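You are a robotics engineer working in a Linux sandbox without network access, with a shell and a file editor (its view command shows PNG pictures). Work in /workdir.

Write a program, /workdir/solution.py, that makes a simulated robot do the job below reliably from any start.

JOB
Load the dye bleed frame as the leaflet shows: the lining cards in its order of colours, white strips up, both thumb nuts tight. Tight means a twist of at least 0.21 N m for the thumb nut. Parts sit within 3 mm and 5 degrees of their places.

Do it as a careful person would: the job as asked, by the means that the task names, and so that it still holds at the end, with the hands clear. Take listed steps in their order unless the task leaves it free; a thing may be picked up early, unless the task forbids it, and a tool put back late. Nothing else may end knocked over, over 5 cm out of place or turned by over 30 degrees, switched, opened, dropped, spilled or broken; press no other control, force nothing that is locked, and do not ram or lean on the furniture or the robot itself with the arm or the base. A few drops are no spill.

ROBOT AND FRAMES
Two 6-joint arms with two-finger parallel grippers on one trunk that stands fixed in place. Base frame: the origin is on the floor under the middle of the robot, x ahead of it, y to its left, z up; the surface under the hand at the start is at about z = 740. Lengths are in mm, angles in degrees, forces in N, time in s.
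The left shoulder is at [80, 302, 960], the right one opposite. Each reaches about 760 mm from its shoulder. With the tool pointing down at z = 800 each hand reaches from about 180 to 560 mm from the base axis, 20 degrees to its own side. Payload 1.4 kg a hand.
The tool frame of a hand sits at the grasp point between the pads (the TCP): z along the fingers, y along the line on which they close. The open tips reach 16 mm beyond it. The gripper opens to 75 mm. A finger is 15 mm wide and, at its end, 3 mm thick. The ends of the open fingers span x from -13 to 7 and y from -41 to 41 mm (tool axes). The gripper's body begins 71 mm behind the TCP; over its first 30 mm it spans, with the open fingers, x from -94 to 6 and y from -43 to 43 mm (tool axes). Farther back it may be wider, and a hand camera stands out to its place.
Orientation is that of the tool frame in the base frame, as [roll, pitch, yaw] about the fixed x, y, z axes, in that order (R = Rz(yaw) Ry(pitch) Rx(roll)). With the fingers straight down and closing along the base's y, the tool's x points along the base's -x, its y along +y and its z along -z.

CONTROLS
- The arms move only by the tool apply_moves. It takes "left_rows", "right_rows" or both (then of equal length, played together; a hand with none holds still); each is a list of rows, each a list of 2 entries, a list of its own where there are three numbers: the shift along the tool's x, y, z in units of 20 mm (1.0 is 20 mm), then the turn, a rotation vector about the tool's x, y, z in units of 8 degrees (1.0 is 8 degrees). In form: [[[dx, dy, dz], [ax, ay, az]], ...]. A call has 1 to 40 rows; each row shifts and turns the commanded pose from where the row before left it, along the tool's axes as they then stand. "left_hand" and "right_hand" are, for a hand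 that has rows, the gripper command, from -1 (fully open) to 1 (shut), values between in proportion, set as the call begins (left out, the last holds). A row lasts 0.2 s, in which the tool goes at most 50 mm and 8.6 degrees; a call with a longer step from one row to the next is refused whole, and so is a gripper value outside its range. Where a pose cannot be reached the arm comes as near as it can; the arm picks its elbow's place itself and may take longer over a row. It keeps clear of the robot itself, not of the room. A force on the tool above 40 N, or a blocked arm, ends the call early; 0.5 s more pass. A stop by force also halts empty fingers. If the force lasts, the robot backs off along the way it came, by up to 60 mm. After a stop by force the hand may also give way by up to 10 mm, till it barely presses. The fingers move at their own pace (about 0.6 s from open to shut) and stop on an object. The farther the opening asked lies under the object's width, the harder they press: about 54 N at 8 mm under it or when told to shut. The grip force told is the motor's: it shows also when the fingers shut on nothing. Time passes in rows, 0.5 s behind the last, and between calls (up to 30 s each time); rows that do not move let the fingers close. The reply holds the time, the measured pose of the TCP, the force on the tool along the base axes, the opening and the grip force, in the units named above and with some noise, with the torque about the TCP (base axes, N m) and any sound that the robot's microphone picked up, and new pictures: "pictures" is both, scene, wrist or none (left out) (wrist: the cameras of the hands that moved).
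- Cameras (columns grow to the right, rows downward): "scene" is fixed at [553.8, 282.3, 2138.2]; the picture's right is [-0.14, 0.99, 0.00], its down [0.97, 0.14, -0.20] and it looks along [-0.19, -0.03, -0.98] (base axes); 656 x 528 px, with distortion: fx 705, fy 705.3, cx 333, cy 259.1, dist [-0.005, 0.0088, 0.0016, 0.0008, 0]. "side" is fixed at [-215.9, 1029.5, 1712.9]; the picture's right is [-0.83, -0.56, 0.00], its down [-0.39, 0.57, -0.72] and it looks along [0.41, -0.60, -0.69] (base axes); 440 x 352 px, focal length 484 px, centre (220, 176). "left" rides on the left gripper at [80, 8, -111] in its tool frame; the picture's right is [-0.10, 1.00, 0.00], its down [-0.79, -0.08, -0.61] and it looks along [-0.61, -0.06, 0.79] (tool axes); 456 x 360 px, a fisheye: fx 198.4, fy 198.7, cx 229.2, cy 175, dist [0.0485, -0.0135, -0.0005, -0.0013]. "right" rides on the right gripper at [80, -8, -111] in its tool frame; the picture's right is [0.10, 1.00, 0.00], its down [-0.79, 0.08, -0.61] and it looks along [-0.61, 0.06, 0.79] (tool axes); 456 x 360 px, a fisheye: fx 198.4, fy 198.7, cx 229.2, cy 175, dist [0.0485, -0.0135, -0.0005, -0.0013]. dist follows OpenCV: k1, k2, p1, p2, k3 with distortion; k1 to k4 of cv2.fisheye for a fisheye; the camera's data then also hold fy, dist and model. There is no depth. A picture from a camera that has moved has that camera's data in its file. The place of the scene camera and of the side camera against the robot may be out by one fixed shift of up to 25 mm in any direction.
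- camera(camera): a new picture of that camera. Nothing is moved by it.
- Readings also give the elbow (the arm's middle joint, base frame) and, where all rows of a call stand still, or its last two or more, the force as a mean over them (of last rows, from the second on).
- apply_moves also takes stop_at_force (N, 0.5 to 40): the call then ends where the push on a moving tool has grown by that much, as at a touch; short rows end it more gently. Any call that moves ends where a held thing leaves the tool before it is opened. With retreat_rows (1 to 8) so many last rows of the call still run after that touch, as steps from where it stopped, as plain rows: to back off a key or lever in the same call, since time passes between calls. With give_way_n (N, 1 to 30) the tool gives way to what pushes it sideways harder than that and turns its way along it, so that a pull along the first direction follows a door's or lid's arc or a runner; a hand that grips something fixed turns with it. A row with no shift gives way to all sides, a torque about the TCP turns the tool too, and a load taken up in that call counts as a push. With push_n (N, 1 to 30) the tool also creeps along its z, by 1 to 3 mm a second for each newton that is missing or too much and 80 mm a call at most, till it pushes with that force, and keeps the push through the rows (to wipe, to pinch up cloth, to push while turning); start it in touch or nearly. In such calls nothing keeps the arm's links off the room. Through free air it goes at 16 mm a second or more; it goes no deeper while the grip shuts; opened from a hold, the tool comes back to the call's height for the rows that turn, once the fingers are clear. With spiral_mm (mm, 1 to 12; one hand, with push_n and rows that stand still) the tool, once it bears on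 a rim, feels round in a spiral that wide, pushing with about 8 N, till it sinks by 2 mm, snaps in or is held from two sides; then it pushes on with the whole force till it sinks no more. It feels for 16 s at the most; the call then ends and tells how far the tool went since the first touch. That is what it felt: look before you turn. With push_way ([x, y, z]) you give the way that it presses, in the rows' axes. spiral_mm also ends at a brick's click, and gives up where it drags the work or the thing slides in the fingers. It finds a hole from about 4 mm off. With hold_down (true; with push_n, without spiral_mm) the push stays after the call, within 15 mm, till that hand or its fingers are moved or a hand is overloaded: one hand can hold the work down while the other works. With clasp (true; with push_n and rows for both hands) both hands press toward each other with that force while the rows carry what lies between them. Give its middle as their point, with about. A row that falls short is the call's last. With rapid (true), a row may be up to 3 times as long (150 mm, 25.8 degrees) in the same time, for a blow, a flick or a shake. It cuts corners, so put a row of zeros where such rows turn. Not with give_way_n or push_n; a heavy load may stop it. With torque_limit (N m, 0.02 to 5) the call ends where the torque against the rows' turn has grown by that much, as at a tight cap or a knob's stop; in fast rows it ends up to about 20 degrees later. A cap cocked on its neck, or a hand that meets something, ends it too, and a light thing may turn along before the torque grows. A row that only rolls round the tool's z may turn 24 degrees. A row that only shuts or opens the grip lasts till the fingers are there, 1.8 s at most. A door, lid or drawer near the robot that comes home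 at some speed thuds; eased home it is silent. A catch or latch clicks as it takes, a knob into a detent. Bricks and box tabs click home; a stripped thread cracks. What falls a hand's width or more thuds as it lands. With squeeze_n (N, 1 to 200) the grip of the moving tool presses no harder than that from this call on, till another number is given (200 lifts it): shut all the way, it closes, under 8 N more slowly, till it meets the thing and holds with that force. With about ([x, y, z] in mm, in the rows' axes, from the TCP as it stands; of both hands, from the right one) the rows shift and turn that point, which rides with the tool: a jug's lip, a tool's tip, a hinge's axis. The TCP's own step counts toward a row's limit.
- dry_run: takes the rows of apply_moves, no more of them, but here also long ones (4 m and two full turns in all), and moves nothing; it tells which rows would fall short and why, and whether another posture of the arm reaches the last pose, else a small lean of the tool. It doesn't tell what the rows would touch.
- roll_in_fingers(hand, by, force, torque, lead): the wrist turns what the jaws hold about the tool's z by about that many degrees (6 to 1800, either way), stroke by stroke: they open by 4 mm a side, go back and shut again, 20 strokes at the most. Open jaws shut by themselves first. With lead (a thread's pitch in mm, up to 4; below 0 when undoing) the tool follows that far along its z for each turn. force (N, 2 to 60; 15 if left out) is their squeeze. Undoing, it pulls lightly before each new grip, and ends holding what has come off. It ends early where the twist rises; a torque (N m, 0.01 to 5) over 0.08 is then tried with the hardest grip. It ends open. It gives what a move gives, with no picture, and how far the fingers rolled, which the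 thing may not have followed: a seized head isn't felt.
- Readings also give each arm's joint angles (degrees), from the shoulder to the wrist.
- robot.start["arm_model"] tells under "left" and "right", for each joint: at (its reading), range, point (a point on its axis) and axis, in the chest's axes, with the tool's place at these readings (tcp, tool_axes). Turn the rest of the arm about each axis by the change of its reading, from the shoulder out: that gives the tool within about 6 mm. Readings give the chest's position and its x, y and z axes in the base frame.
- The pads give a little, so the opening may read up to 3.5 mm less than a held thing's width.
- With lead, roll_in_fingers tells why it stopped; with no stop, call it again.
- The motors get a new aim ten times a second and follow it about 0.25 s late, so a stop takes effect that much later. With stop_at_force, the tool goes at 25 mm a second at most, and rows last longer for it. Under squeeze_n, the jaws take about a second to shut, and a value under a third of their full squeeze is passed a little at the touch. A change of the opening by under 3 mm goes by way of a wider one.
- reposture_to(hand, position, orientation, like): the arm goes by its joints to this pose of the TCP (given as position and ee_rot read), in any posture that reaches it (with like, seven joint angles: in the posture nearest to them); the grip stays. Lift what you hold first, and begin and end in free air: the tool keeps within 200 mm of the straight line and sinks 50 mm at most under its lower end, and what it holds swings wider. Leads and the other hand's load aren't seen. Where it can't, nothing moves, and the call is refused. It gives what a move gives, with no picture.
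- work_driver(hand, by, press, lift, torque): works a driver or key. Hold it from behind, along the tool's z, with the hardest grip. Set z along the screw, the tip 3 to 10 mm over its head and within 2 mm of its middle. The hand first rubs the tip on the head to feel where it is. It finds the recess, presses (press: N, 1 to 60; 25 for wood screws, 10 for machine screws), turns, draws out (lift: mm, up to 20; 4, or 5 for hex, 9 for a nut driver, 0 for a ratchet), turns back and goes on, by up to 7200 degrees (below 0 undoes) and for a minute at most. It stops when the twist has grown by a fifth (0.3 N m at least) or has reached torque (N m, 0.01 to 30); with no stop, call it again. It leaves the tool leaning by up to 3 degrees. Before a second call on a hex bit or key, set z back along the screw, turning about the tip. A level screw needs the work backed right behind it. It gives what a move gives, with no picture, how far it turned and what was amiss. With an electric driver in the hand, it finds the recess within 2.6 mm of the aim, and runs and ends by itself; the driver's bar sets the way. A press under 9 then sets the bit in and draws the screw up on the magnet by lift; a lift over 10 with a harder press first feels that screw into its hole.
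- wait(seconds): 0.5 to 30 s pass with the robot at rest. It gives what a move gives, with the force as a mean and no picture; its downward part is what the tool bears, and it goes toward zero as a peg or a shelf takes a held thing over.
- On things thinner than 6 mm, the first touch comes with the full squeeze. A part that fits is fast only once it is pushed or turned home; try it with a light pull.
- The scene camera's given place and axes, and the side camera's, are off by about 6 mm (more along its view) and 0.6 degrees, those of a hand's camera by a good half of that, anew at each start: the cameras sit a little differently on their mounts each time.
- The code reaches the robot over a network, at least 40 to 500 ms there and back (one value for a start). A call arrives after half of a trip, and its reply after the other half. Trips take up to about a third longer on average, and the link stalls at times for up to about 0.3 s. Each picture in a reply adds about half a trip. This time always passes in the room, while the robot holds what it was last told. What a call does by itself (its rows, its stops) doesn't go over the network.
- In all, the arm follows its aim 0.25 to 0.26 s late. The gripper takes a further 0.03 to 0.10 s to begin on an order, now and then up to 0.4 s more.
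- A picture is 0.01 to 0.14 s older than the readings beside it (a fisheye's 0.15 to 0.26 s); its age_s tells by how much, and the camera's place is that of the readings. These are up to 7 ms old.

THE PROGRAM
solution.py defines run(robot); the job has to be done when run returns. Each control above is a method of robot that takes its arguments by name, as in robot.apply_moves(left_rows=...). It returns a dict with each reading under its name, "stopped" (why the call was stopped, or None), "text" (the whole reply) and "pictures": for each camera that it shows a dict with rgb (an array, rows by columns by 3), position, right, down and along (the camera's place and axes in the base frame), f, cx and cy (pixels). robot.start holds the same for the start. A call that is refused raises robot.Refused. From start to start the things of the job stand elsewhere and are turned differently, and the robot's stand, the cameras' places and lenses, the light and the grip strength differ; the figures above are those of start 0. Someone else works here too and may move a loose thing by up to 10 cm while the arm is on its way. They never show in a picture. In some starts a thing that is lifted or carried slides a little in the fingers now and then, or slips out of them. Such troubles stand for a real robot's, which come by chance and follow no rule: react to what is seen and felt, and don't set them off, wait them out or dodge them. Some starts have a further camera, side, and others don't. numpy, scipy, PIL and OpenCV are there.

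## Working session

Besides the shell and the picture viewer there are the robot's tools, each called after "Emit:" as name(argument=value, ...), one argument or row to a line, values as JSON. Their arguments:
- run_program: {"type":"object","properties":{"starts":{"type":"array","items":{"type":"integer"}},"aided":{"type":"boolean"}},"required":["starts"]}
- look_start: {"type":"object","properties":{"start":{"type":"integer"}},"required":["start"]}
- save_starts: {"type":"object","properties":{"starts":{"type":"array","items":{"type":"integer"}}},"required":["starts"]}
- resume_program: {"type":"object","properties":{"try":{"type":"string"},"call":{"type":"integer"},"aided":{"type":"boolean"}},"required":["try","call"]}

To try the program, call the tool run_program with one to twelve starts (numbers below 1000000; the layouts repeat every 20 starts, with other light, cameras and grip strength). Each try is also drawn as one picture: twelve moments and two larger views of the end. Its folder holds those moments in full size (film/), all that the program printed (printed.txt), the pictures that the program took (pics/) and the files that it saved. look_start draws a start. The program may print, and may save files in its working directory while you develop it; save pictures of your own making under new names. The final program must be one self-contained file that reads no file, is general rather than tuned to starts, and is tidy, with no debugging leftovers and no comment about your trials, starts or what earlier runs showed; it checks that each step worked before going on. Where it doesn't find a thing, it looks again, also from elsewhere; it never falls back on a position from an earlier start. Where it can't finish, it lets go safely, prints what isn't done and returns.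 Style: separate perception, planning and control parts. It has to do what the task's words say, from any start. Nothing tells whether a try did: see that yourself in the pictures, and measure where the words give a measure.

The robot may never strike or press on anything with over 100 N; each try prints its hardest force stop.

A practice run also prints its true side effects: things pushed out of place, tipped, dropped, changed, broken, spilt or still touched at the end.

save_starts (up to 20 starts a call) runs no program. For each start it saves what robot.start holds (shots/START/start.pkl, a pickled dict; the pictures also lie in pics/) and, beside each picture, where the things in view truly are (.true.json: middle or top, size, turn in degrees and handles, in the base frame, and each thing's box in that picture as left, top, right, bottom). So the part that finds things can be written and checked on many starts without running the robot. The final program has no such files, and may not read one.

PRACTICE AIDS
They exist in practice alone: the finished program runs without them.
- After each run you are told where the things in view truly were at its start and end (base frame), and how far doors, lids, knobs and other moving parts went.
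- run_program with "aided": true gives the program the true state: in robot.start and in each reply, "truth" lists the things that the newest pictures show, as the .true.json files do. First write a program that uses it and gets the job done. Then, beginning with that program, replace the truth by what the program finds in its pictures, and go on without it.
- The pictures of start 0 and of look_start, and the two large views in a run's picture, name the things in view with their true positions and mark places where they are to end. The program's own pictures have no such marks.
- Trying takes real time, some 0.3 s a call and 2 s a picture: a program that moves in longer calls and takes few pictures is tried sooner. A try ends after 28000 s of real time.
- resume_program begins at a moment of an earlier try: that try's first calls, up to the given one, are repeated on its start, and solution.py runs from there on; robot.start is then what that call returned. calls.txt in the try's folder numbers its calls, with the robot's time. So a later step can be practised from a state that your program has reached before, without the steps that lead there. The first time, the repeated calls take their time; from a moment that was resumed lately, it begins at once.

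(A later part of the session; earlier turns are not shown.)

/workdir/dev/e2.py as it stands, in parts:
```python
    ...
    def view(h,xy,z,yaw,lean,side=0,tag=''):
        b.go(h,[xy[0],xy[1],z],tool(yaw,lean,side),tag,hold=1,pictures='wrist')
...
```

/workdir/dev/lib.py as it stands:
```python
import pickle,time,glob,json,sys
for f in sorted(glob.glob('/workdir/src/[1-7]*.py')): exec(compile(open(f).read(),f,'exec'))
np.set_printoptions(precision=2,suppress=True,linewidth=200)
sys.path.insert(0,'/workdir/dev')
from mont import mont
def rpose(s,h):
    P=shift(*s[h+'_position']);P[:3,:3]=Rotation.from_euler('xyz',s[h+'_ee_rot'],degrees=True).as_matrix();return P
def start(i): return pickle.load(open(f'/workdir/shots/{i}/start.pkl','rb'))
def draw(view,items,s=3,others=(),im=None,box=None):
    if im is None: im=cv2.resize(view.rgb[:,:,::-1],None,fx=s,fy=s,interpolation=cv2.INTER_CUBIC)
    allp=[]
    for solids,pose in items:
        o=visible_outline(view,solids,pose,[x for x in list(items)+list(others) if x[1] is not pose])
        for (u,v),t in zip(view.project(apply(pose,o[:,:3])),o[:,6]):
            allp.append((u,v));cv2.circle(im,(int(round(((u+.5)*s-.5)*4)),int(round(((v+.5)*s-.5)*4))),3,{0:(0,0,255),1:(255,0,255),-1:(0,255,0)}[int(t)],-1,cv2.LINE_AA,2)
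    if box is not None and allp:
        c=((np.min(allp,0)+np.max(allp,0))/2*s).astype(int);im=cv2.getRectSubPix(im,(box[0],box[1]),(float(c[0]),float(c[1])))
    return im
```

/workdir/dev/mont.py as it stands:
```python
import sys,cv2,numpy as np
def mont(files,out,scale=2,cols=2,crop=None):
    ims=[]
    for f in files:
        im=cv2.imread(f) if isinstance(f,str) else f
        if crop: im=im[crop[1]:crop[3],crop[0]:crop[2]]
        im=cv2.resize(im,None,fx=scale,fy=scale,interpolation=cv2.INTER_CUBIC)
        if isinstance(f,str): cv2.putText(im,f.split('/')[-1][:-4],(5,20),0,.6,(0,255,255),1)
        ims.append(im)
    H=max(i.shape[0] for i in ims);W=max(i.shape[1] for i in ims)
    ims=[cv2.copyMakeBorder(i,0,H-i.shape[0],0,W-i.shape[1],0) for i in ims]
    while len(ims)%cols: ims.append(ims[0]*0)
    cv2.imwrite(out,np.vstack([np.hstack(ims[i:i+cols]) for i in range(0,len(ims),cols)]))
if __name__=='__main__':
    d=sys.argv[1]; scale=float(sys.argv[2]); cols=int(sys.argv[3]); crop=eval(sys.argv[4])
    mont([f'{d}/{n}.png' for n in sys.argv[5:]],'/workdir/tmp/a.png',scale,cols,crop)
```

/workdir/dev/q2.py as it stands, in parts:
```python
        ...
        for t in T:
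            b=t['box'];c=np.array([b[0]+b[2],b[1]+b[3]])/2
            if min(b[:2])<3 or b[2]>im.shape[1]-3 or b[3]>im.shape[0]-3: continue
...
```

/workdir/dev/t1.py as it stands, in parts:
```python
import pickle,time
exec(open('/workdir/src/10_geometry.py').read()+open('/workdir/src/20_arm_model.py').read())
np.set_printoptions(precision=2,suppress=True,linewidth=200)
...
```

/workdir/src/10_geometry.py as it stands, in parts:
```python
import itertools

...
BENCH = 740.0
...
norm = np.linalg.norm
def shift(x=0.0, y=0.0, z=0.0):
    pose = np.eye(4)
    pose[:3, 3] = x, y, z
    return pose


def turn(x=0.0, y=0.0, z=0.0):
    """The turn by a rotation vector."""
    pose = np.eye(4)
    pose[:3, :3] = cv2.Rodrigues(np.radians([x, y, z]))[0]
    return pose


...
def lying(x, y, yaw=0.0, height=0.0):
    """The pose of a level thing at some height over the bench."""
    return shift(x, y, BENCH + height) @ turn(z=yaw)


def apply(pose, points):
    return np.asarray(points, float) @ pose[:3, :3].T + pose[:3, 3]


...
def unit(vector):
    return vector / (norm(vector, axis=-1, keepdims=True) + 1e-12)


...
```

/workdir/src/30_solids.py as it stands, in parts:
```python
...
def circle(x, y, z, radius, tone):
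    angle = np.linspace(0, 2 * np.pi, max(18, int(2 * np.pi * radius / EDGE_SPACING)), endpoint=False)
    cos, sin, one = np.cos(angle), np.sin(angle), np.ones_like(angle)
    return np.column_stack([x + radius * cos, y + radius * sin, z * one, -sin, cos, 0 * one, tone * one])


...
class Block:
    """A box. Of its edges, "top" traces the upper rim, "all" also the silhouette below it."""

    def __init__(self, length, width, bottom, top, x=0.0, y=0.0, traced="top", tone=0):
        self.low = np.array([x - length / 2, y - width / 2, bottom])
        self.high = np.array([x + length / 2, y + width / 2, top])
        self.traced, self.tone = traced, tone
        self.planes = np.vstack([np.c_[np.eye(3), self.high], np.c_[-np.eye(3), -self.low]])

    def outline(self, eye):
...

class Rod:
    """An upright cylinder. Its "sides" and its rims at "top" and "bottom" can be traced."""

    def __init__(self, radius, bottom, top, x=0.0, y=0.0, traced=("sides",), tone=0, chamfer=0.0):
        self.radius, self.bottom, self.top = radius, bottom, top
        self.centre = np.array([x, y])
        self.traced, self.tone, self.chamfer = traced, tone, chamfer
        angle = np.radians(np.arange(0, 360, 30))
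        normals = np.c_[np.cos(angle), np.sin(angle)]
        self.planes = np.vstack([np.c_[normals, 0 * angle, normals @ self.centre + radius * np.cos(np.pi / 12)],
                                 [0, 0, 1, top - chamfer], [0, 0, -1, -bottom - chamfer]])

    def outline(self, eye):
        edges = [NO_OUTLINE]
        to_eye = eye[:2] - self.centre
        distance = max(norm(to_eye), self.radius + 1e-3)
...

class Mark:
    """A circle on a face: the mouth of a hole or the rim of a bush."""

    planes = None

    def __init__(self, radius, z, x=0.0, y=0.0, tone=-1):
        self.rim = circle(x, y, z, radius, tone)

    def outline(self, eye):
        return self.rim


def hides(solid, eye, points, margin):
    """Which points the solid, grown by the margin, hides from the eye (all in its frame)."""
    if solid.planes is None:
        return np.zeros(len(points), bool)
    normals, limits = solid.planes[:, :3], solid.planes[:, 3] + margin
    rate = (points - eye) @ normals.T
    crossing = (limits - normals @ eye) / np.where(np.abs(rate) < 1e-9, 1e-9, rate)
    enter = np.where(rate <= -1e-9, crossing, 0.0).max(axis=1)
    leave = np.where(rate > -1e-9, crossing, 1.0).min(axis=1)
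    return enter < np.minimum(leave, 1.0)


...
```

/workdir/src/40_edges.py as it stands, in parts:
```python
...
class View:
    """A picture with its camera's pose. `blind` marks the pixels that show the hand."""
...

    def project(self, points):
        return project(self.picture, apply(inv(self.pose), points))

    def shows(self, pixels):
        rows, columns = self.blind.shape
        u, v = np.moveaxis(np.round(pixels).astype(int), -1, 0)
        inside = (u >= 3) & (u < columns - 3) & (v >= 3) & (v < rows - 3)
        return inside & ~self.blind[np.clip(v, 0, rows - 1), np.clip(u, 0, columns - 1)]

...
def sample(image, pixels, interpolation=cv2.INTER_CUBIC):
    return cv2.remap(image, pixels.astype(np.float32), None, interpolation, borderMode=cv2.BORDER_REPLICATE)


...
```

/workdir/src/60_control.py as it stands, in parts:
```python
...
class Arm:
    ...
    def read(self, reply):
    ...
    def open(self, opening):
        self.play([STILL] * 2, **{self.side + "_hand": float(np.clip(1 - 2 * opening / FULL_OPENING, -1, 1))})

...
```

View /workdir/tmp/a.png

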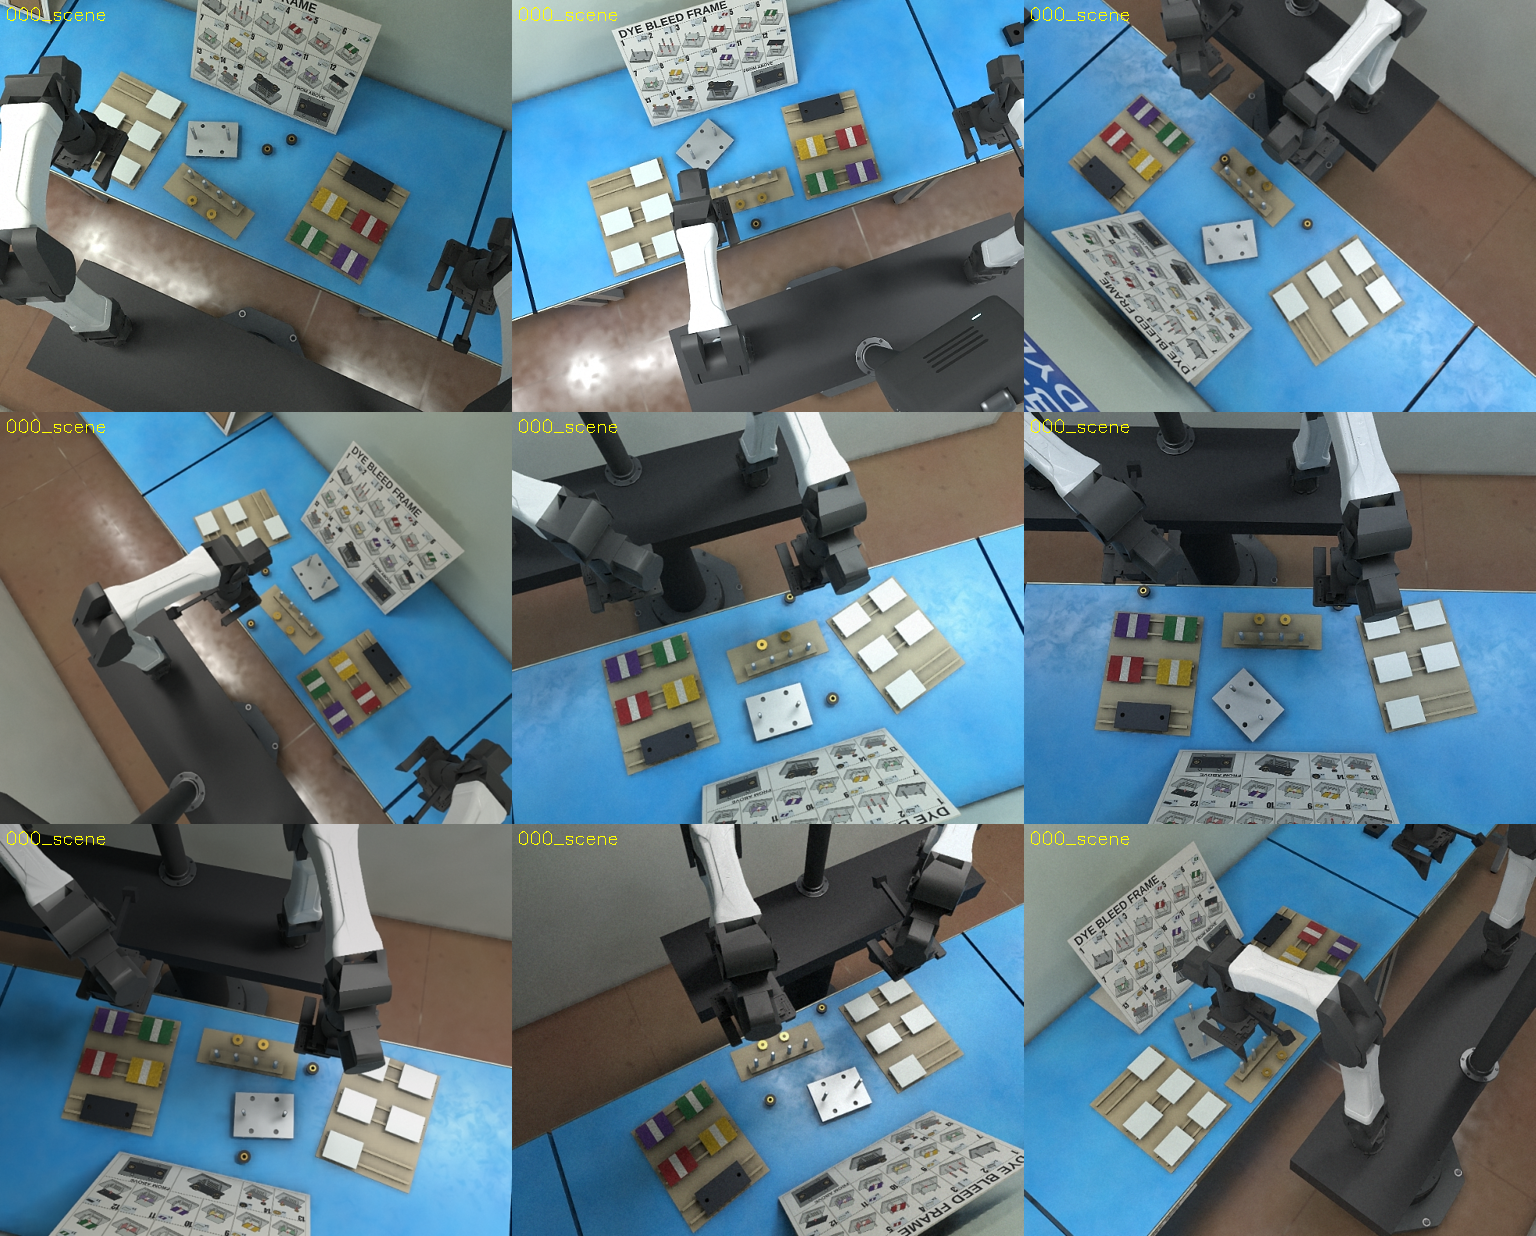

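```bash
cd /workdir && rm tmp/a.png; sed -i "s/            b=t\['box'\];/            if 'box' not in t: continue\n            b=t['box'];/" dev/q2.py && python3 dev/q2.py | sort && python3 -c "
import cv2;im=cv2.imread('tmp/a.png');cv2.imwrite('tmp/a.png',cv2.resize(im,None,fx=.7,fy=.7,interpolation=cv2.INTER_AREA))"
```

```text
 [ 51.82 116.88 159.45]
 [ 63.97 133.36 175.96]
 [ 64.28 140.98 190.15]
 [ 75.32 163.98 220.1 ]
 [ 76.98 147.03 200.29]
 [ 90.12 176.22 233.77]
 [ 90.38 198.47 254.37]]
 [108.3  189.35 244.01]]
False [[ 41.69  96.17 132.07]
True [[ 53.04 113.09 144.59]
base False 154 u [-0.83 -0.66 -0.08] v [-0.02  0.24  0.31] l [-0.73 -0.29  0.01]
base True 80 u [-0.09 -0.03 -0.01] v [-0.03  0.    0.06] l [-0.34 -0.06  0.11]
bench False 1600 u [-0.91 -0.8  -0.68] v [0.24 0.3  0.35] l [-0.16  0.01  0.15]
bench True 800 u [-0.88 -0.7  -0.46] v [0.21 0.28 0.34] l [-0.19  0.01  0.17]
brass False 306 u [0.09 0.14 0.18] v [-0.72 -0.65 -0.54] l [-0.78 -0.52 -0.01]
brass True 160 u [0.03 0.16 0.19] v [-0.7  -0.64 -0.49] l [-0.6  -0.15  0.14]
green False 160 u [-0.75 -0.53 -0.36] v [-0.48 -0.35 -0.27] l [-0.85 -0.76 -0.64]
green True 78 u [-0.79 -0.72 -0.6 ] v [-0.5  -0.45 -0.38] l [-0.99 -0.86 -0.73]
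plate False 350 u [-0.1  -0.05 -0.01] v [-0.06 -0.02  0.01] l [0.03 0.13 0.27]
plate True 199 u [-0.07 -0.03  0.  ] v [-0.05 -0.01  0.  ] l [0.06 0.15 0.27]
purple False 160 u [0.07 0.21 0.32] v [0.24 0.48 0.65] l [-0.8  -0.67 -0.54]
purple True 78 u [0.27 0.33 0.37] v [0.6  0.65 0.71] l [-0.98 -0.75 -0.64]
red False 156 u [-0.04  0.5   0.85] v [-0.06 -0.    0.04] l [-1.15 -0.51 -0.37]
red True 80 u [0.89 0.97 1.06] v [-0.02  0.03  0.08] l [-0.76 -0.54 -0.43]
strip False 318 u [-0.07 -0.02  0.07] v [-0.12 -0.05  0.02] l [-0.42 -0.2  -0.05]
strip True 158 u [-0.07 -0.02  0.01] v [-0.09 -0.05 -0.01] l [-0.41 -0.2  -0.1 ]
tan False 350 u [-0.4   0.03  0.08] v [-0.24 -0.17  0.17] l [-0.44 -0.22  0.06]
tan True 199 u [-0.61  0.04  0.07] v [-0.22 -0.14  0.27] l [-0.27 -0.15  0.03]
yellow False 160 u [0.11 0.15 0.2 ] v [-1.16 -0.83 -0.65] l [-0.4  -0.23 -0.11]
yellow True 80 u [0.13 0.19 0.21] v [-1.35 -1.23 -1.12] l [-0.4  -0.28 -0.16]
```

View /workdir/tmp/a.png

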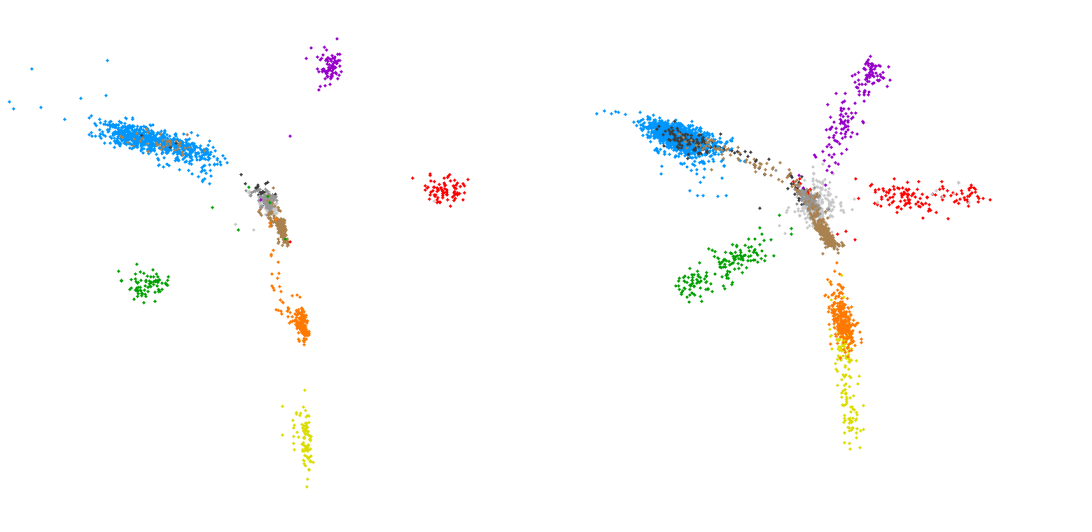

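```bash
cd /workdir && cat > src/42_spotting.py <<'EOF'
# ======================================================================================
# Perception: spotting things by their colours, in a picture redrawn as seen from above.
# ======================================================================================

# Each tint as log(red / green), log(blue / green) and log(brightness / the bench's).
PALETTE = [("bench", -0.75, 0.28, 0.0), ("bench", -0.42, 0.20, 0.1), ("bench", -0.70, 0.28, -0.7),
           ("tan", 0.05, -0.17, -0.25), ("tan", 0.05, -0.20, -0.7), ("floor", 0.28, -0.17, -0.6),
           ("pale", -0.04, -0.01, 0.05), ("pale", -0.05, 0.01, -0.45), ("dark", -0.05, 0.03, -1.3),
           ("yellow", 0.15, -0.58, -0.3), ("yellow", 0.15, -0.55, -0.8), ("red", 0.62, 0.02, -0.55),
           ("green", -0.52, -0.36, -0.8), ("purple", 0.24, 0.48, -0.7)]
TINTS = sorted({entry[0] for entry in PALETTE})


def tint_shares(view):
    """For each pixel, a one for the tint nearest to its colour and zeros for the others."""
    rgb = cv2.GaussianBlur(view.rgb.astype(np.float32), (0, 0), 0.6) + 4
    red, green, blue = np.moveaxis(rgb, -1, 0)
    bench = blue[(blue > 1.5 * red) & (green > 1.2 * red) & (blue > 70)]
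    level = np.median(bench) if len(bench) > 500 else 200.0
    weights = np.array([1.0, 1.0, 0.3], np.float32)
    colour = np.log(np.dstack([red / green, blue / green, rgb.max(axis=2) / level])) * weights
    nearest = np.argmin([norm(colour - entry[1:] * weights, axis=2) for entry in PALETTE], axis=0)
    labels = np.array([TINTS.index(entry[0]) for entry in PALETTE])[nearest]
    return {tint: ((labels == index) & ~view.blind).astype(np.float32) for index, tint in enumerate(TINTS)}


class Chart:
    """A view's tints on a square grid that lies in the x-y plane of a pose."""

    def __init__(self, view, pose, half_size, cell):
        self.view, self.pose, self.cell = view, pose, cell
        self.points = grid(half_size[0], half_size[1], cell)
        self.pixels = view.project(apply(pose, self.points))
        self.seen = view.shows(self.pixels).astype(np.float32)

    def share(self, tint):
        return sample(self.view.tints[tint], self.pixels, cv2.INTER_LINEAR) * self.seen

    def place(self, row, column):
        return apply(self.pose, self.points[row, column])


def grid(half_x, half_y, cell):
    x, y = (cell * np.arange(-(half // cell), half // cell + 1) for half in (half_x, half_y))
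    return np.dstack(np.meshgrid(x, y, indexing="ij") + (np.zeros((len(x), len(y))),))


def stencils(solids, yaw, cell):
    """For each tint of a thing, weights that add up its share where it belongs, less that around."""
    radius = max(solid.reach for solid in solids) + 6 * cell + 4
    points = apply(turn(z=-yaw), grid(radius, radius, cell))
    painted = np.full(points.shape[:2], "", object)
    for solid in solids:
        if solid.tint:
            painted[solid.covers(points)] = solid.tint
    distance = cv2.distanceTransform((painted == "").astype(np.uint8), cv2.DIST_L2, 3) * cell
    around = (distance > 1.5 * cell) & (distance < 4 * cell + 4)
    tints = set(painted.ravel()) - {""}
    weights = {tint: (painted == tint) / np.sum(painted == tint) / len(tints) for tint in tints}
    weights[solids[0].tint] -= around / around.sum()
    return {tint: weight.astype(np.float32) for tint, weight in weights.items()}


def spot(view, kind, centre, half_size, cell, count=1, allowed=None):
    """The best matches of a kind of thing at the height of `centre`, as (score, pose) pairs."""
    chart = Chart(view, shift(*centre[:2], centre[2] + kind.face), half_size, cell)
    shares = {solid.tint: chart.share(solid.tint) for solid in kind.solids if solid.tint}
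    yaws = [0.0] if kind.is_round else np.arange(0.0, kind.period, 4.0)
    best, best_yaw = np.full(chart.seen.shape, -1.0), np.zeros(chart.seen.shape)
    for yaw in yaws:
        score = sum(cv2.filter2D(shares[tint], -1, weights, borderType=cv2.BORDER_CONSTANT)
                    for tint, weights in stencils(kind.solids, yaw, cell).items())
        best_yaw[score > best] = yaw
        best = np.maximum(best, score)
    if allowed is not None:
        best[~allowed(apply(chart.pose, chart.points))] = -1
    found = []
    for _ in range(count):
        row, column = np.unravel_index(best.argmax(), best.shape)
        pose = lying(*chart.place(row, column)[:2], best_yaw[row, column], centre[2] - BENCH)
        found.append((best[row, column], pose))
        best[norm(chart.points - chart.points[row, column], axis=2) < 0.8 * kind.width] = -1
    return found


EOF
python3 - <<'EOF'
s=open('src/30_solids.py').read()
s=s.replace('''traced="top", tone=0):
        self.low''','''traced="top", tone=0, tint=None):
        self.low''').replace('''        self.traced, self.tone = traced, tone
        self.planes = np.vstack([np.c_[np.eye(3), self.high], np.c_[-np.eye(3), -self.low]])
''','''        self.traced, self.tone, self.tint = traced, tone, tint
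        self.reach = np.hypot(abs(x) + length / 2, abs(y) + width / 2)
        self.planes = np.vstack([np.c_[np.eye(3), self.high], np.c_[-np.eye(3), -self.low]])

    def covers(self, points):
        return np.all((points[..., :2] >= self.low[:2]) & (points[..., :2] <= self.high[:2]), axis=-1)
''')
s=s.replace('''class Rod:
    """An upright cylinder. Its "sides" and its rims at "top" and "bottom" can be traced."""

    def __init__(self, radius, bottom, top, x=0.0, y=0.0, traced=("sides",), tone=0, chamfer=0.0):
        self.radius, self.bottom, self.top = radius, bottom, top
        self.centre = np.array([x, y])
        self.traced, self.tone, self.chamfer = traced, tone, chamfer
''','''class Mark:
    """A circle on a face: the mouth of a hole or the rim of a bush."""

    planes = None

    def __init__(self, radius, top, x=0.0, y=0.0, tone=-1, tint=None):
        self.radius, self.top, self.centre = radius, top, np.array([x, y])
        self.tone, self.tint, self.reach = tone, tint, np.hypot(x, y) + radius

    def covers(self, points):
        return norm(points[..., :2] - self.centre, axis=-1) <= self.radius

    def outline(self, eye):
        return circle(*self.centre, self.top, self.radius, self.tone)


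class Rod(Mark):
    """An upright cylinder. Its "sides" and its rims at "top" and "bottom" can be traced."""

    def __init__(self, radius, bottom, top, x=0.0, y=0.0, traced=("sides",), tone=0, tint=None, chamfer=0.0):
        super().__init__(radius, top, x, y, tone, tint)
        self.bottom, self.traced, self.chamfer = bottom, traced, chamfer
''')
i=s.rindex('class Mark:');j=s.index('def hides')
s=s[:i]+s[j:]
open('src/30_solids.py','w').write(s)
s=open('src/40_edges.py').read()
s=s.replace('''    def project(self, points):
        return project(self.picture''','''    @functools.cached_property
    def tints(self):
        return tint_shares(self)

    def project(self, points):
        return project(self.picture''')
open('src/40_edges.py','w').write(s)
s=open('src/10_geometry.py').read().replace('import itertools','import functools\nimport itertools');open('src/10_geometry.py','w').write(s)
EOF
cat > src/35_kit.py <<'EOF'
# ======================================================================================
# The kit. A part's frame lies in the middle of its underside, x along its length.
# ======================================================================================


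class Kind:
    """A kind of thing: its solids, the height of its upper face, its width, and the turn after
    which it looks the same (0 for round things)."""

    def __init__(self, name, solids, face, width, period=180):
        self.name, self.solids, self.face, self.width, self.period = name, solids, face, width, period
        self.is_round = period == 0


HOLES = [(27.0, 35.0), (27.0, -35.0), (-27.0, 35.0), (-27.0, -35.0)]
STUDS = [(43.0, 0.0), (-43.0, 0.0)]
DECK, HOLE_FLOOR, PIN_TOP, STUD_TOP, TRAY_FLOOR, RAIL_TOP = 18.0, 4.0, 64.0, 86.0, 4.0, 12.0

BASE = Kind("base", [Block(129.6, 95.7, 0, DECK, tint="pale")] + [Mark(5.4, DECK, *hole) for hole in HOLES]
            + [Rod(4, DECK, STUD_TOP, *stud) for stud in STUDS], DECK, 96)
PIN = Kind("pin", [Rod(5, 0, 60, traced=("sides", "top", "bottom"), chamfer=1.5)], 60, 10, 0)
PLATE = Kind("plate", [Block(76, 58, 0, 6, traced="all", tone=1, tint="pale")], 6, 58)
CARDS = {colour: Kind(colour + " card", [Block(75, 57, 0, 3, traced="all", tint=colour),
                                         Block(19, 57, 3, 3, tone=1, tint="pale")], 3, 57)
         for colour in ("red", "green", "yellow", "purple")}
TOP_PLATE = Kind("top plate", [Block(116, 56, 0, 8, traced="all", tone=-1, tint="dark")]
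                 + [Mark(4.7, 8, *stud, tone=0) for stud in STUDS], 8, 56)
WASHER = Kind("washer", [Rod(12, 0, 3, traced=("top", "bottom"), tint="yellow"), Mark(4.5, 3, tone=0)], 3, 24, 0)
NUT = Kind("thumb nut", [Rod(14, 5, 16, traced=("sides", "top", "bottom"), tone=-1, tint="dark"),
                         Rod(9, 0, 5, traced=(), tone=-1), Mark(6.9, 16, tone=1, tint="yellow"), Mark(4.3, 16)],
           16, 28, 0)

TRAY = Kind("tray", [Block(210, 270, 0, TRAY_FLOOR, tint="tan")]
            + [Block(189, 5.6, TRAY_FLOOR, RAIL_TOP, 0, row + side) for row in (-100, 0, 100) for side in (-16, 16)],
            TRAY_FLOOR, 210)
PIN_SOCKETS = [(x, 0.0) for x in (-66.0, -22.0, 22.0, 66.0)]
WASHER_STANDS = [(-30.0, -46.5), (30.0, -46.5)]
PIN_TRAY = Kind("pin tray", [Block(228, 83, 0, TRAY_FLOOR, 0, -21.5, tint="tan"), Block(168, 26, TRAY_FLOOR, 18)]
                + [Rod(9, TRAY_FLOOR, RAIL_TOP, *stand, traced=(), tint="yellow") for stand in WASHER_STANDS],
                TRAY_FLOOR, 83, 360)


EOF
cat > dev/q3.py <<'EOF'
exec(open('/workdir/dev/lib.py').read())
def campose(p):
    P=np.eye(4);P[:3,:]=np.c_[p['right'],p['down'],p['along'],p['position']];return P
COL=dict(bench=(200,120,40),tan=(120,170,200),floor=(60,70,130),pale=(255,255,255),dark=(30,30,30),yellow=(0,220,255),red=(0,0,255),green=(0,160,0),purple=(200,0,150))
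ims=[]
for i in map(int,sys.argv[1:]):
    s=start(i);p=s['pictures']['scene'];v=View(p,campose(p));t0=time.time()
    C=np.array([450,0,740.]);hs=(320,900);ch=Chart(v,shift(*C),hs,3);im=sum(ch.share(t)[...,None]*np.array(COL[t]) for t in TINTS).astype(np.uint8);line_=[]
    for K,n,h,cell in [(BASE,1,0,3),(TRAY,2,0,4),(PIN_TRAY,1,0,3),(PLATE,5,12,3),(TOP_PLATE,1,12,3),(NUT,2,0,1.5),(WASHER,2,12,1.5)]+[(c,1,12,3) for c in CARDS.values()]:
        F=spot(v,K,C+[0,0,h],hs,cell,n+1);line_.append(K.name[:5]+' '+' '.join('%.0f'%(100*f[0]) for f in F))
        for sc,P in F[:n]:
            o=K.solids[0].outline(np.array([0,0,1000.]));q=(apply(P,o[:,:3])-C)/3+(np.array(im.shape)//2)
            for r,c,_ in q: cv2.circle(im,(int(c),int(r)),0,(0,255,0),-1)
    print(i,'%.0fs'%(time.time()-t0),' | '.join(line_));ims.append(im)
mont(ims[:12],'tmp/a.png',1,2)
EOF
rm -f tmp/a.png; python3 dev/q3.py 0 1 4 6 7 9 12 14 18 2
```

```text
0 5s base 98 60 | tray 49 47 31 | pin t 86 57 | plate 92 91 90 88 79 74 | top p 96 67 | thumb 50 50 50 | washe 98 97 61 | red c 82 53 | green 53 53 | yello 74 53 | purpl 52 52
1 5s base 98 65 | tray 53 48 42 | pin t 94 55 | plate 98 98 79 77 69 68 | top p 96 63 | thumb 50 50 50 | washe 95 94 55 | red c 78 50 | green 91 50 | yello 72 50 | purpl 95 50
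4 5s base 93 70 | tray 57 54 51 | pin t 85 52 | plate 93 93 90 85 64 64 | top p 97 59 | thumb 50 50 50 | washe 98 96 58 | red c 84 50 | green 93 50 | yello 74 50 | purpl 93 50
6 5s base 99 72 | tray 51 50 28 | pin t 88 54 | plate 91 91 89 88 86 71 | top p 98 59 | thumb 59 50 50 | washe 96 91 61 | red c 84 51 | green 95 52 | yello 75 52 | purpl 93 52
7 5s base 98 78 | tray 52 45 39 | pin t 93 51 | plate 96 94 93 72 69 68 | top p 94 57 | thumb 52 50 50 | washe 94 93 56 | red c 74 50 | green 86 50 | yello 64 50 | purpl 94 50
9 5s base 99 58 | tray 56 49 47 | pin t 89 55 | plate 91 91 89 87 85 82 | top p 98 63 | thumb 50 50 50 | washe 96 92 59 | red c 89 50 | green 95 50 | yello 79 50 | purpl 95 50
12 5s base 97 61 | tray 45 38 34 | pin t 86 59 | plate 83 83 70 63 61 56 | top p 96 56 | thumb 50 50 50 | washe 95 94 62 | red c 92 50 | green 96 50 | yello 82 54 | purpl 96 54
14 5s base 99 67 | tray 51 50 29 | pin t 93 52 | plate 92 89 88 88 71 68 | top p 98 67 | thumb 60 50 50 | washe 98 96 57 | red c 82 50 | green 96 54 | yello 74 54 | purpl 96 53
18 5s base 85 57 | tray 52 52 30 | pin t 67 55 | plate 98 95 94 91 90 78 | top p 98 68 | thumb 51 50 50 | washe 85 59 58 | red c 84 54 | green 94 50 | yello 74 53 | purpl 96 52
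2 5s base 99 51 | tray 57 56 30 | pin t 94 50 | plate 97 94 91 91 90 74 | top p 94 66 | thumb 70 50 50 | washe 95 92 55 | red c 59 50 | green 59 50 | yello 55 52 | purpl 85 52
```

View /workdir/tmp/a.png

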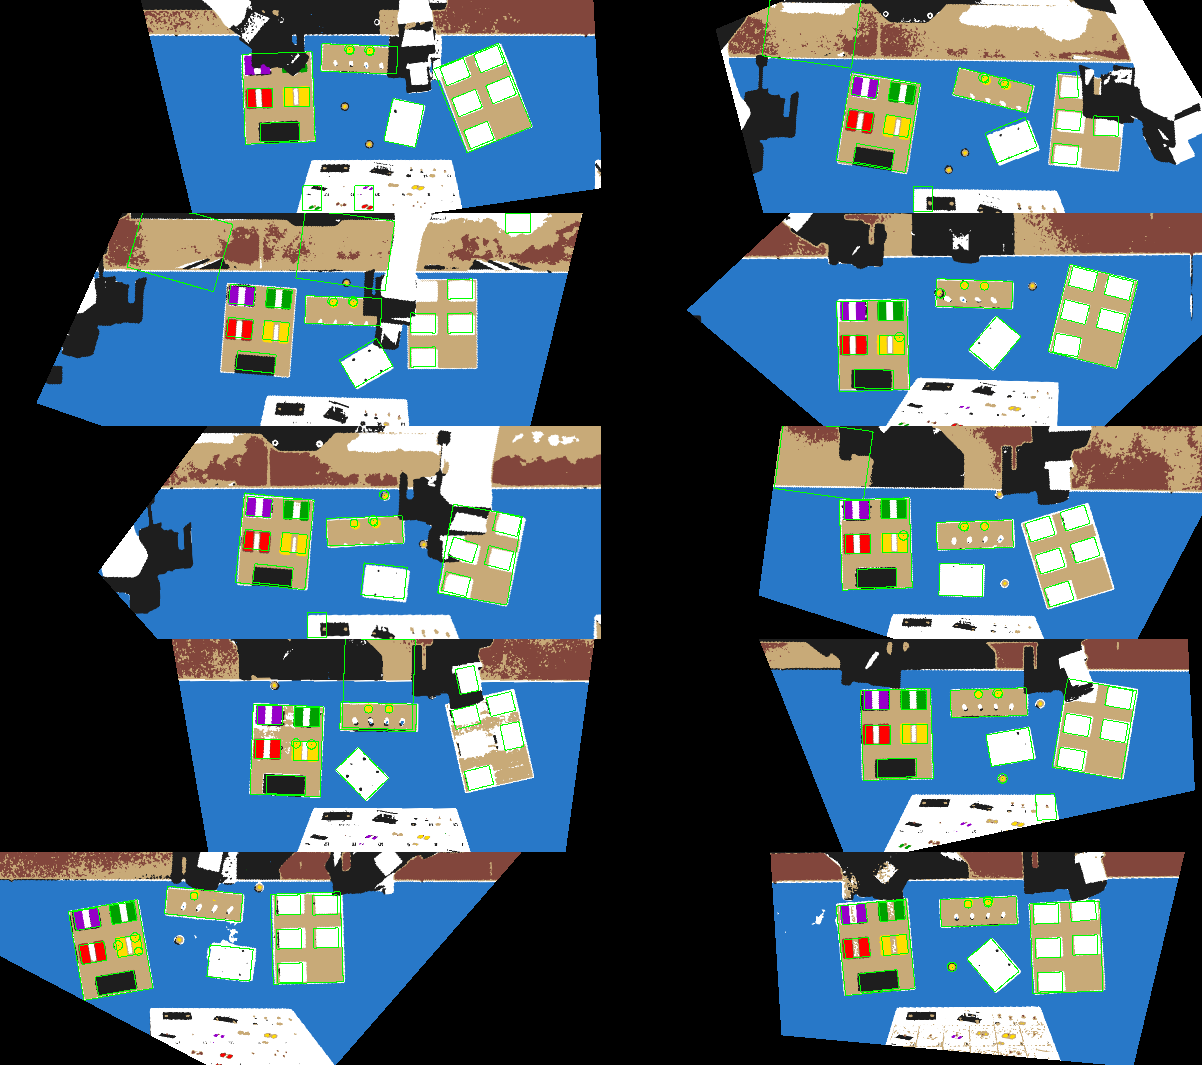

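```bash
cd /workdir && cat > src/42_spotting.py <<'EOF'
# ======================================================================================
# Perception: spotting things by their colours, in a picture redrawn as seen from above.
# ======================================================================================

# Each tint as log(red / green), log(blue / green) and log(brightness / the bench's).
PALETTE = [("bench", -0.75, 0.28, 0.0), ("bench", -0.42, 0.20, 0.2), ("bench", -0.85, 0.30, -0.4),
           ("tan", 0.05, -0.17, 0.1), ("tan", 0.05, -0.20, -0.35), ("tan", 0.28, -0.17, -0.4),
           ("pale", -0.04, -0.01, 0.45), ("pale", -0.06, 0.02, 0.0),
           ("dark", -0.05, 0.03, -0.9), ("dark", -0.45, 0.22, -0.8),
           ("yellow", 0.15, -0.58, 0.0), ("yellow", 0.12, -0.45, -0.5), ("red", 0.62, 0.02, -0.55),
           ("green", -0.52, -0.36, -0.55), ("purple", 0.24, 0.48, -0.75)]
TINTS = sorted({entry[0] for entry in PALETTE})


def tint_shares(view):
    """For each tint, a one in the pixels whose colour is nearest to it. "filled" marks all that
    is not bare bench, and "shade" is the logarithm of the brightness."""
    red, green, blue = np.moveaxis(cv2.GaussianBlur(view.rgb.astype(np.float32), (0, 0), 0.6) + 4, -1, 0)
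    shade = np.log(0.3 * red + 0.59 * green + 0.11 * blue)
    bench = shade[(blue > 1.5 * red) & (green > 1.2 * red) & (blue > 70)]
    shade -= np.median(bench) if len(bench) > 500 else np.log(140.0)
    colour, weights = np.dstack([np.log(red / green), np.log(blue / green), shade]), np.array([1.0, 1.0, 0.4])
    nearest = np.argmin([norm((colour - entry[1:]) * weights, axis=2) for entry in PALETTE], axis=0)
    labels = np.array([TINTS.index(entry[0]) for entry in PALETTE])[nearest]
    shares = {tint: (labels == index).astype(np.float32) for index, tint in enumerate(TINTS)}
    return dict(shares, filled=1 - shares["bench"], shade=shade)


class Chart:
    """A view's tints on a square grid that lies in the x-y plane of a pose."""

    def __init__(self, view, pose, half_size, cell):
        self.view, self.cell = view, cell
        self.points = apply(pose, grid(*half_size, cell))
        self.pixels = view.project(self.points)
        self.seen = view.shows(self.pixels)

    def share(self, tint):
        return sample(self.view.tints[tint], self.pixels, cv2.INTER_LINEAR) * self.seen

    def bench_outline(self):
        """The corners of the convex hull of what shows of the bench."""
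        bare = cv2.morphologyEx((self.share("bench") > 0.5).astype(np.uint8), cv2.MORPH_OPEN, np.ones((7, 7)))
        return cv2.convexHull(self.points[bare > 0, :2].astype(np.float32))[:, 0]


def grid(half_x, half_y, cell):
    x, y = (cell * np.arange(-(half // cell), half // cell + 1) for half in (half_x, half_y))
    return np.dstack(np.meshgrid(x, y, indexing="ij") + (np.zeros((len(x), len(y))),))


def depth_within(corners, points):
    """How far points lie inside a convex outline."""
    along = unit(np.roll(corners, -1, axis=0) - corners)
    inward = np.c_[-along[:, 1], along[:, 0]]
    return (points[..., :2] @ inward.T - (corners * inward).sum(axis=1)).min(axis=-1)


def stencils(solids, yaw, cell):
    """Weights for the mean over each tint of a thing, and for the mean over a band around it."""
    radius = max(solid.reach for solid in solids) + 5 * cell + 4
    points = apply(turn(z=-yaw), grid(radius, radius, cell))
    painted = np.full(points.shape[:2], "", object)
    for solid in solids:
        if solid.tint:
            painted[solid.covers(points)] = solid.tint
    distance = cv2.distanceTransform((painted == "").astype(np.uint8), cv2.DIST_L2, 3) * cell
    areas = {tint: painted == tint for tint in set(painted.ravel()) - {""}}
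    areas["around"] = (distance > 1.5 * cell) & (distance < 3 * cell + 4)
    return {name: (area / area.sum()).astype(np.float32) for name, area in areas.items()}


def spot(view, kind, centre, half_size, cell, count=1, allowed=None):
    """The best matches of a kind of thing that lies at the height of `centre`: (score, pose)."""
    chart, body = Chart(view, shift(*centre[:2], centre[2] + kind.face), half_size, cell), kind.solids[0]
    shares = {solid.tint: chart.share(solid.tint) for solid in kind.solids if solid.tint}
    shade = chart.share("shade").clip(-0.6, 0.6)
    best, best_yaw = np.zeros(shade.shape), np.zeros(shade.shape)
    for yaw in [0.0] if kind.is_round else np.arange(0.0, kind.period, 4.0):
        weights = stencils(kind.solids, yaw, cell)
        around = weights.pop("around")
        score = mean_by(shares[body.tint] + 0.5 * body.tone * shade, weights.pop(body.tint) - around)
        for tint, inside in weights.items():
            score *= 0.3 + 0.7 * np.sqrt(mean_by(shares[tint], inside).clip(0))
        best_yaw[score > best] = yaw
        best = np.maximum(best, score)
    if allowed is not None:
        best *= allowed(chart.points)
    found = []
    for _ in range(count):
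        at = np.unravel_index(best.argmax(), best.shape)
        found.append((best[at], lying(*chart.points[at][:2], best_yaw[at], centre[2] - BENCH)))
        best[norm(chart.points - chart.points[at], axis=2) < 0.9 * kind.width] = 0
    return found


def mean_by(image, weights):
    return cv2.filter2D(image, -1, weights, borderType=cv2.BORDER_CONSTANT)


EOF
sed -i 's/TRAY_FLOOR, tint="tan")/TRAY_FLOOR, tint="filled")/; s/0, -21.5, tint="tan")/0, -21.5, tint="filled")/' src/35_kit.py
python3 - <<'EOF'
s=open('/workdir/dev/q3.py').read()
s=s.replace("line_=[]","line_=[];hull=ch.bench_outline()").replace("cell,n+1)","cell,n+1,lambda p:depth_within(hull,p)>K.width/2-22)")
s=s.replace("[(BASE,1,0,3),","[(BASE,1,0,3),").replace("' '.join('%.0f'%(100*f[0]) for f in F)","' '.join('%.0f'%(100*f[0]) for f in F[-2:])").replace("K.name[:5]","K.name[:3]")
open('/workdir/dev/q3.py','w').write(s)
EOF
rm -f tmp/a.png; python3 dev/q3.py 1 4 9 12 18 2 3 5 8 10 11 13 15 16 17 19 26 27 32 34
```

```text
1 6s bas 98 59 | tra 73 49 | pin 98 40 | pla 89 82 | top 117 80 | thu 76 25 | was 88 52 | red 77 17 | gre 90 24 | yel 75 24 | pur 92 20
4 6s bas 92 70 | tra 80 42 | pin 72 39 | pla 80 80 | top 117 82 | thu 24 21 | was 97 54 | red 82 22 | gre 92 22 | yel 77 26 | pur 91 17
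9 6s bas 99 57 | tra 99 51 | pin 97 37 | pla 107 74 | top 102 71 | thu 29 24 | was 93 56 | red 88 24 | gre 93 22 | yel 81 22 | pur 91 24
12 6s bas 97 60 | tra 89 42 | pin 91 38 | pla 92 70 | top 103 78 | thu 23 22 | was 94 57 | red 91 22 | gre 95 26 | yel 83 22 | pur 95 28
18 6s bas 82 49 | tra 94 34 | pin 63 39 | pla 118 76 | top 101 71 | thu 37 24 | was 52 52 | red 83 14 | gre 91 24 | yel 75 23 | pur 92 17
2 6s bas 98 50 | tra 85 52 | pin 74 39 | pla 115 70 | top 108 82 | thu 23 23 | was 87 59 | red 48 24 | gre 45 20 | yel 45 21 | pur 77 28
3 6s bas 95 56 | tra 83 57 | pin 70 40 | pla 97 77 | top 116 85 | thu 61 22 | was 69 50 | red 58 18 | gre 49 22 | yel 51 21 | pur 81 17
5 6s bas 98 52 | tra 71 58 | pin 35 33 | pla 77 70 | top 70 64 | thu 38 27 | was 50 48 | red 28 14 | gre 18 11 | yel 72 19 | pur 92 16
8 6s bas 98 59 | tra 93 43 | pin 74 36 | pla 111 70 | top 111 70 | thu 24 23 | was 93 53 | red 87 27 | gre 94 21 | yel 76 21 | pur 95 27
10 6s bas 99 54 | tra 84 63 | pin 75 37 | pla 87 86 | top 113 67 | thu 24 23 | was 94 55 | red 74 22 | gre 65 25 | yel 66 21 | pur 73 21
11 6s bas 98 54 | tra 87 46 | pin 67 40 | pla 122 71 | top 97 76 | thu 32 23 | was 94 54 | red 82 22 | gre 85 19 | yel 78 21 | pur 95 24
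13 6s bas 99 63 | tra 79 43 | pin 86 38 | pla 72 71 | top 111 72 | thu 66 23 | was 90 54 | red 81 25 | gre 85 19 | yel 80 22 | pur 93 26
15 6s bas 96 59 | tra 77 65 | pin 94 39 | pla 90 82 | top 114 74 | thu 46 26 | was 81 57 | red 9 9 | gre 70 23 | yel 59 27 | pur 34 16
16 6s bas 97 64 | tra 85 47 | pin 90 39 | pla 67 66 | top 112 73 | thu 66 24 | was 97 59 | red 88 35 | gre 93 45 | yel 87 39 | pur 91 40
17 6s bas 99 57 | tra 85 46 | pin 69 38 | pla 91 72 | top 109 63 | thu 22 21 | was 80 52 | red 69 26 | gre 58 25 | yel 41 21 | pur 74 26
19 6s bas 77 61 | tra 58 52 | pin 84 22 | pla 113 92 | top 114 81 | thu 20 19 | was 91 54 | red 73 15 | gre 43 15 | yel 45 16 | pur 88 15
26 6s bas 97 71 | tra 70 45 | pin 80 38 | pla 84 83 | top 117 73 | thu 24 22 | was 81 67 | red 62 22 | gre 48 20 | yel 65 24 | pur 0 0
27 6s bas 98 58 | tra 88 48 | pin 93 37 | pla 102 82 | top 115 83 | thu 46 25 | was 93 56 | red 69 28 | gre 79 26 | yel 64 30 | pur 89 27
32 6s bas 97 52 | tra 93 43 | pin 84 37 | pla 115 70 | top 105 55 | thu 34 23 | was 92 59 | red 31 23 | gre 39 19 | yel 28 22 | pur 69 29
34 6s bas 98 46 | tra 81 39 | pin 59 38 | pla 113 74 | top 100 72 | thu 22 22 | was 87 50 | red 29 22 | gre 38 16 | yel 28 21 | pur 73 21
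```

View /workdir/tmp/a.png

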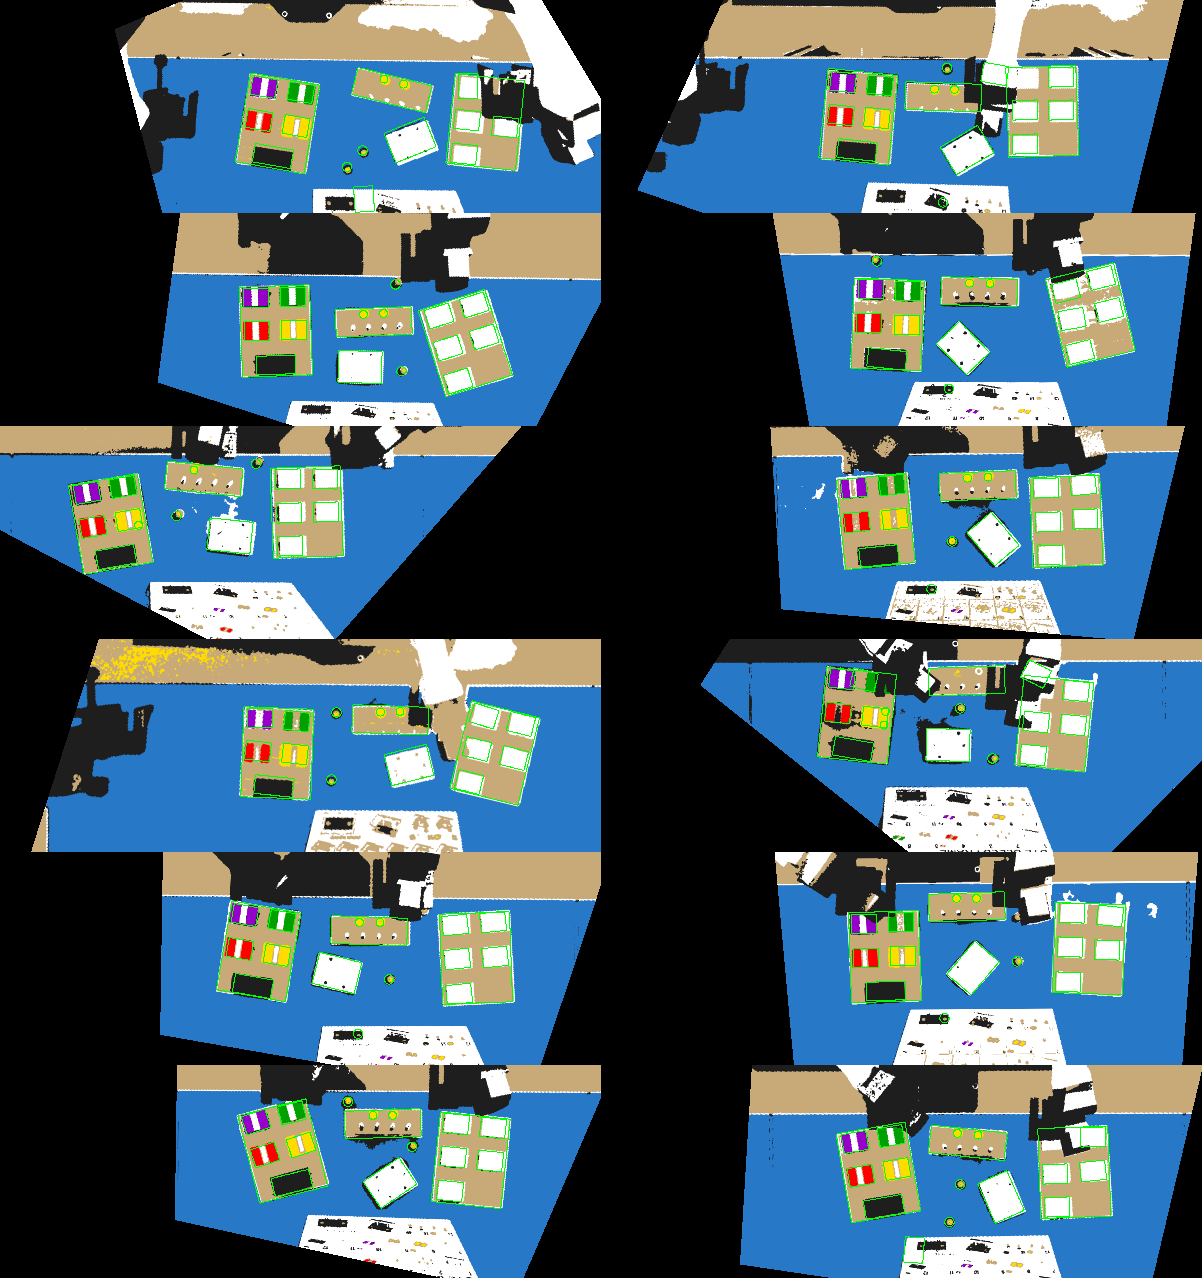

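```bash
cd /workdir && rm -f tmp/a.png; python3 - <<'EOF'
import sys;sys.path.insert(0,'dev')
from mont import mont
import os
mont(['shots/7/pics/000_scene.png','shots/6/pics/000_scene.png','shots/0/pics/000_side.png',[f'shots/{i}/pics/000_side.png' for i in range(1,20) if os.path.exists(f'shots/{i}/pics/000_side.png')][1]],'tmp/a.png',1,2)
EOF
```

```text
(no output)
```

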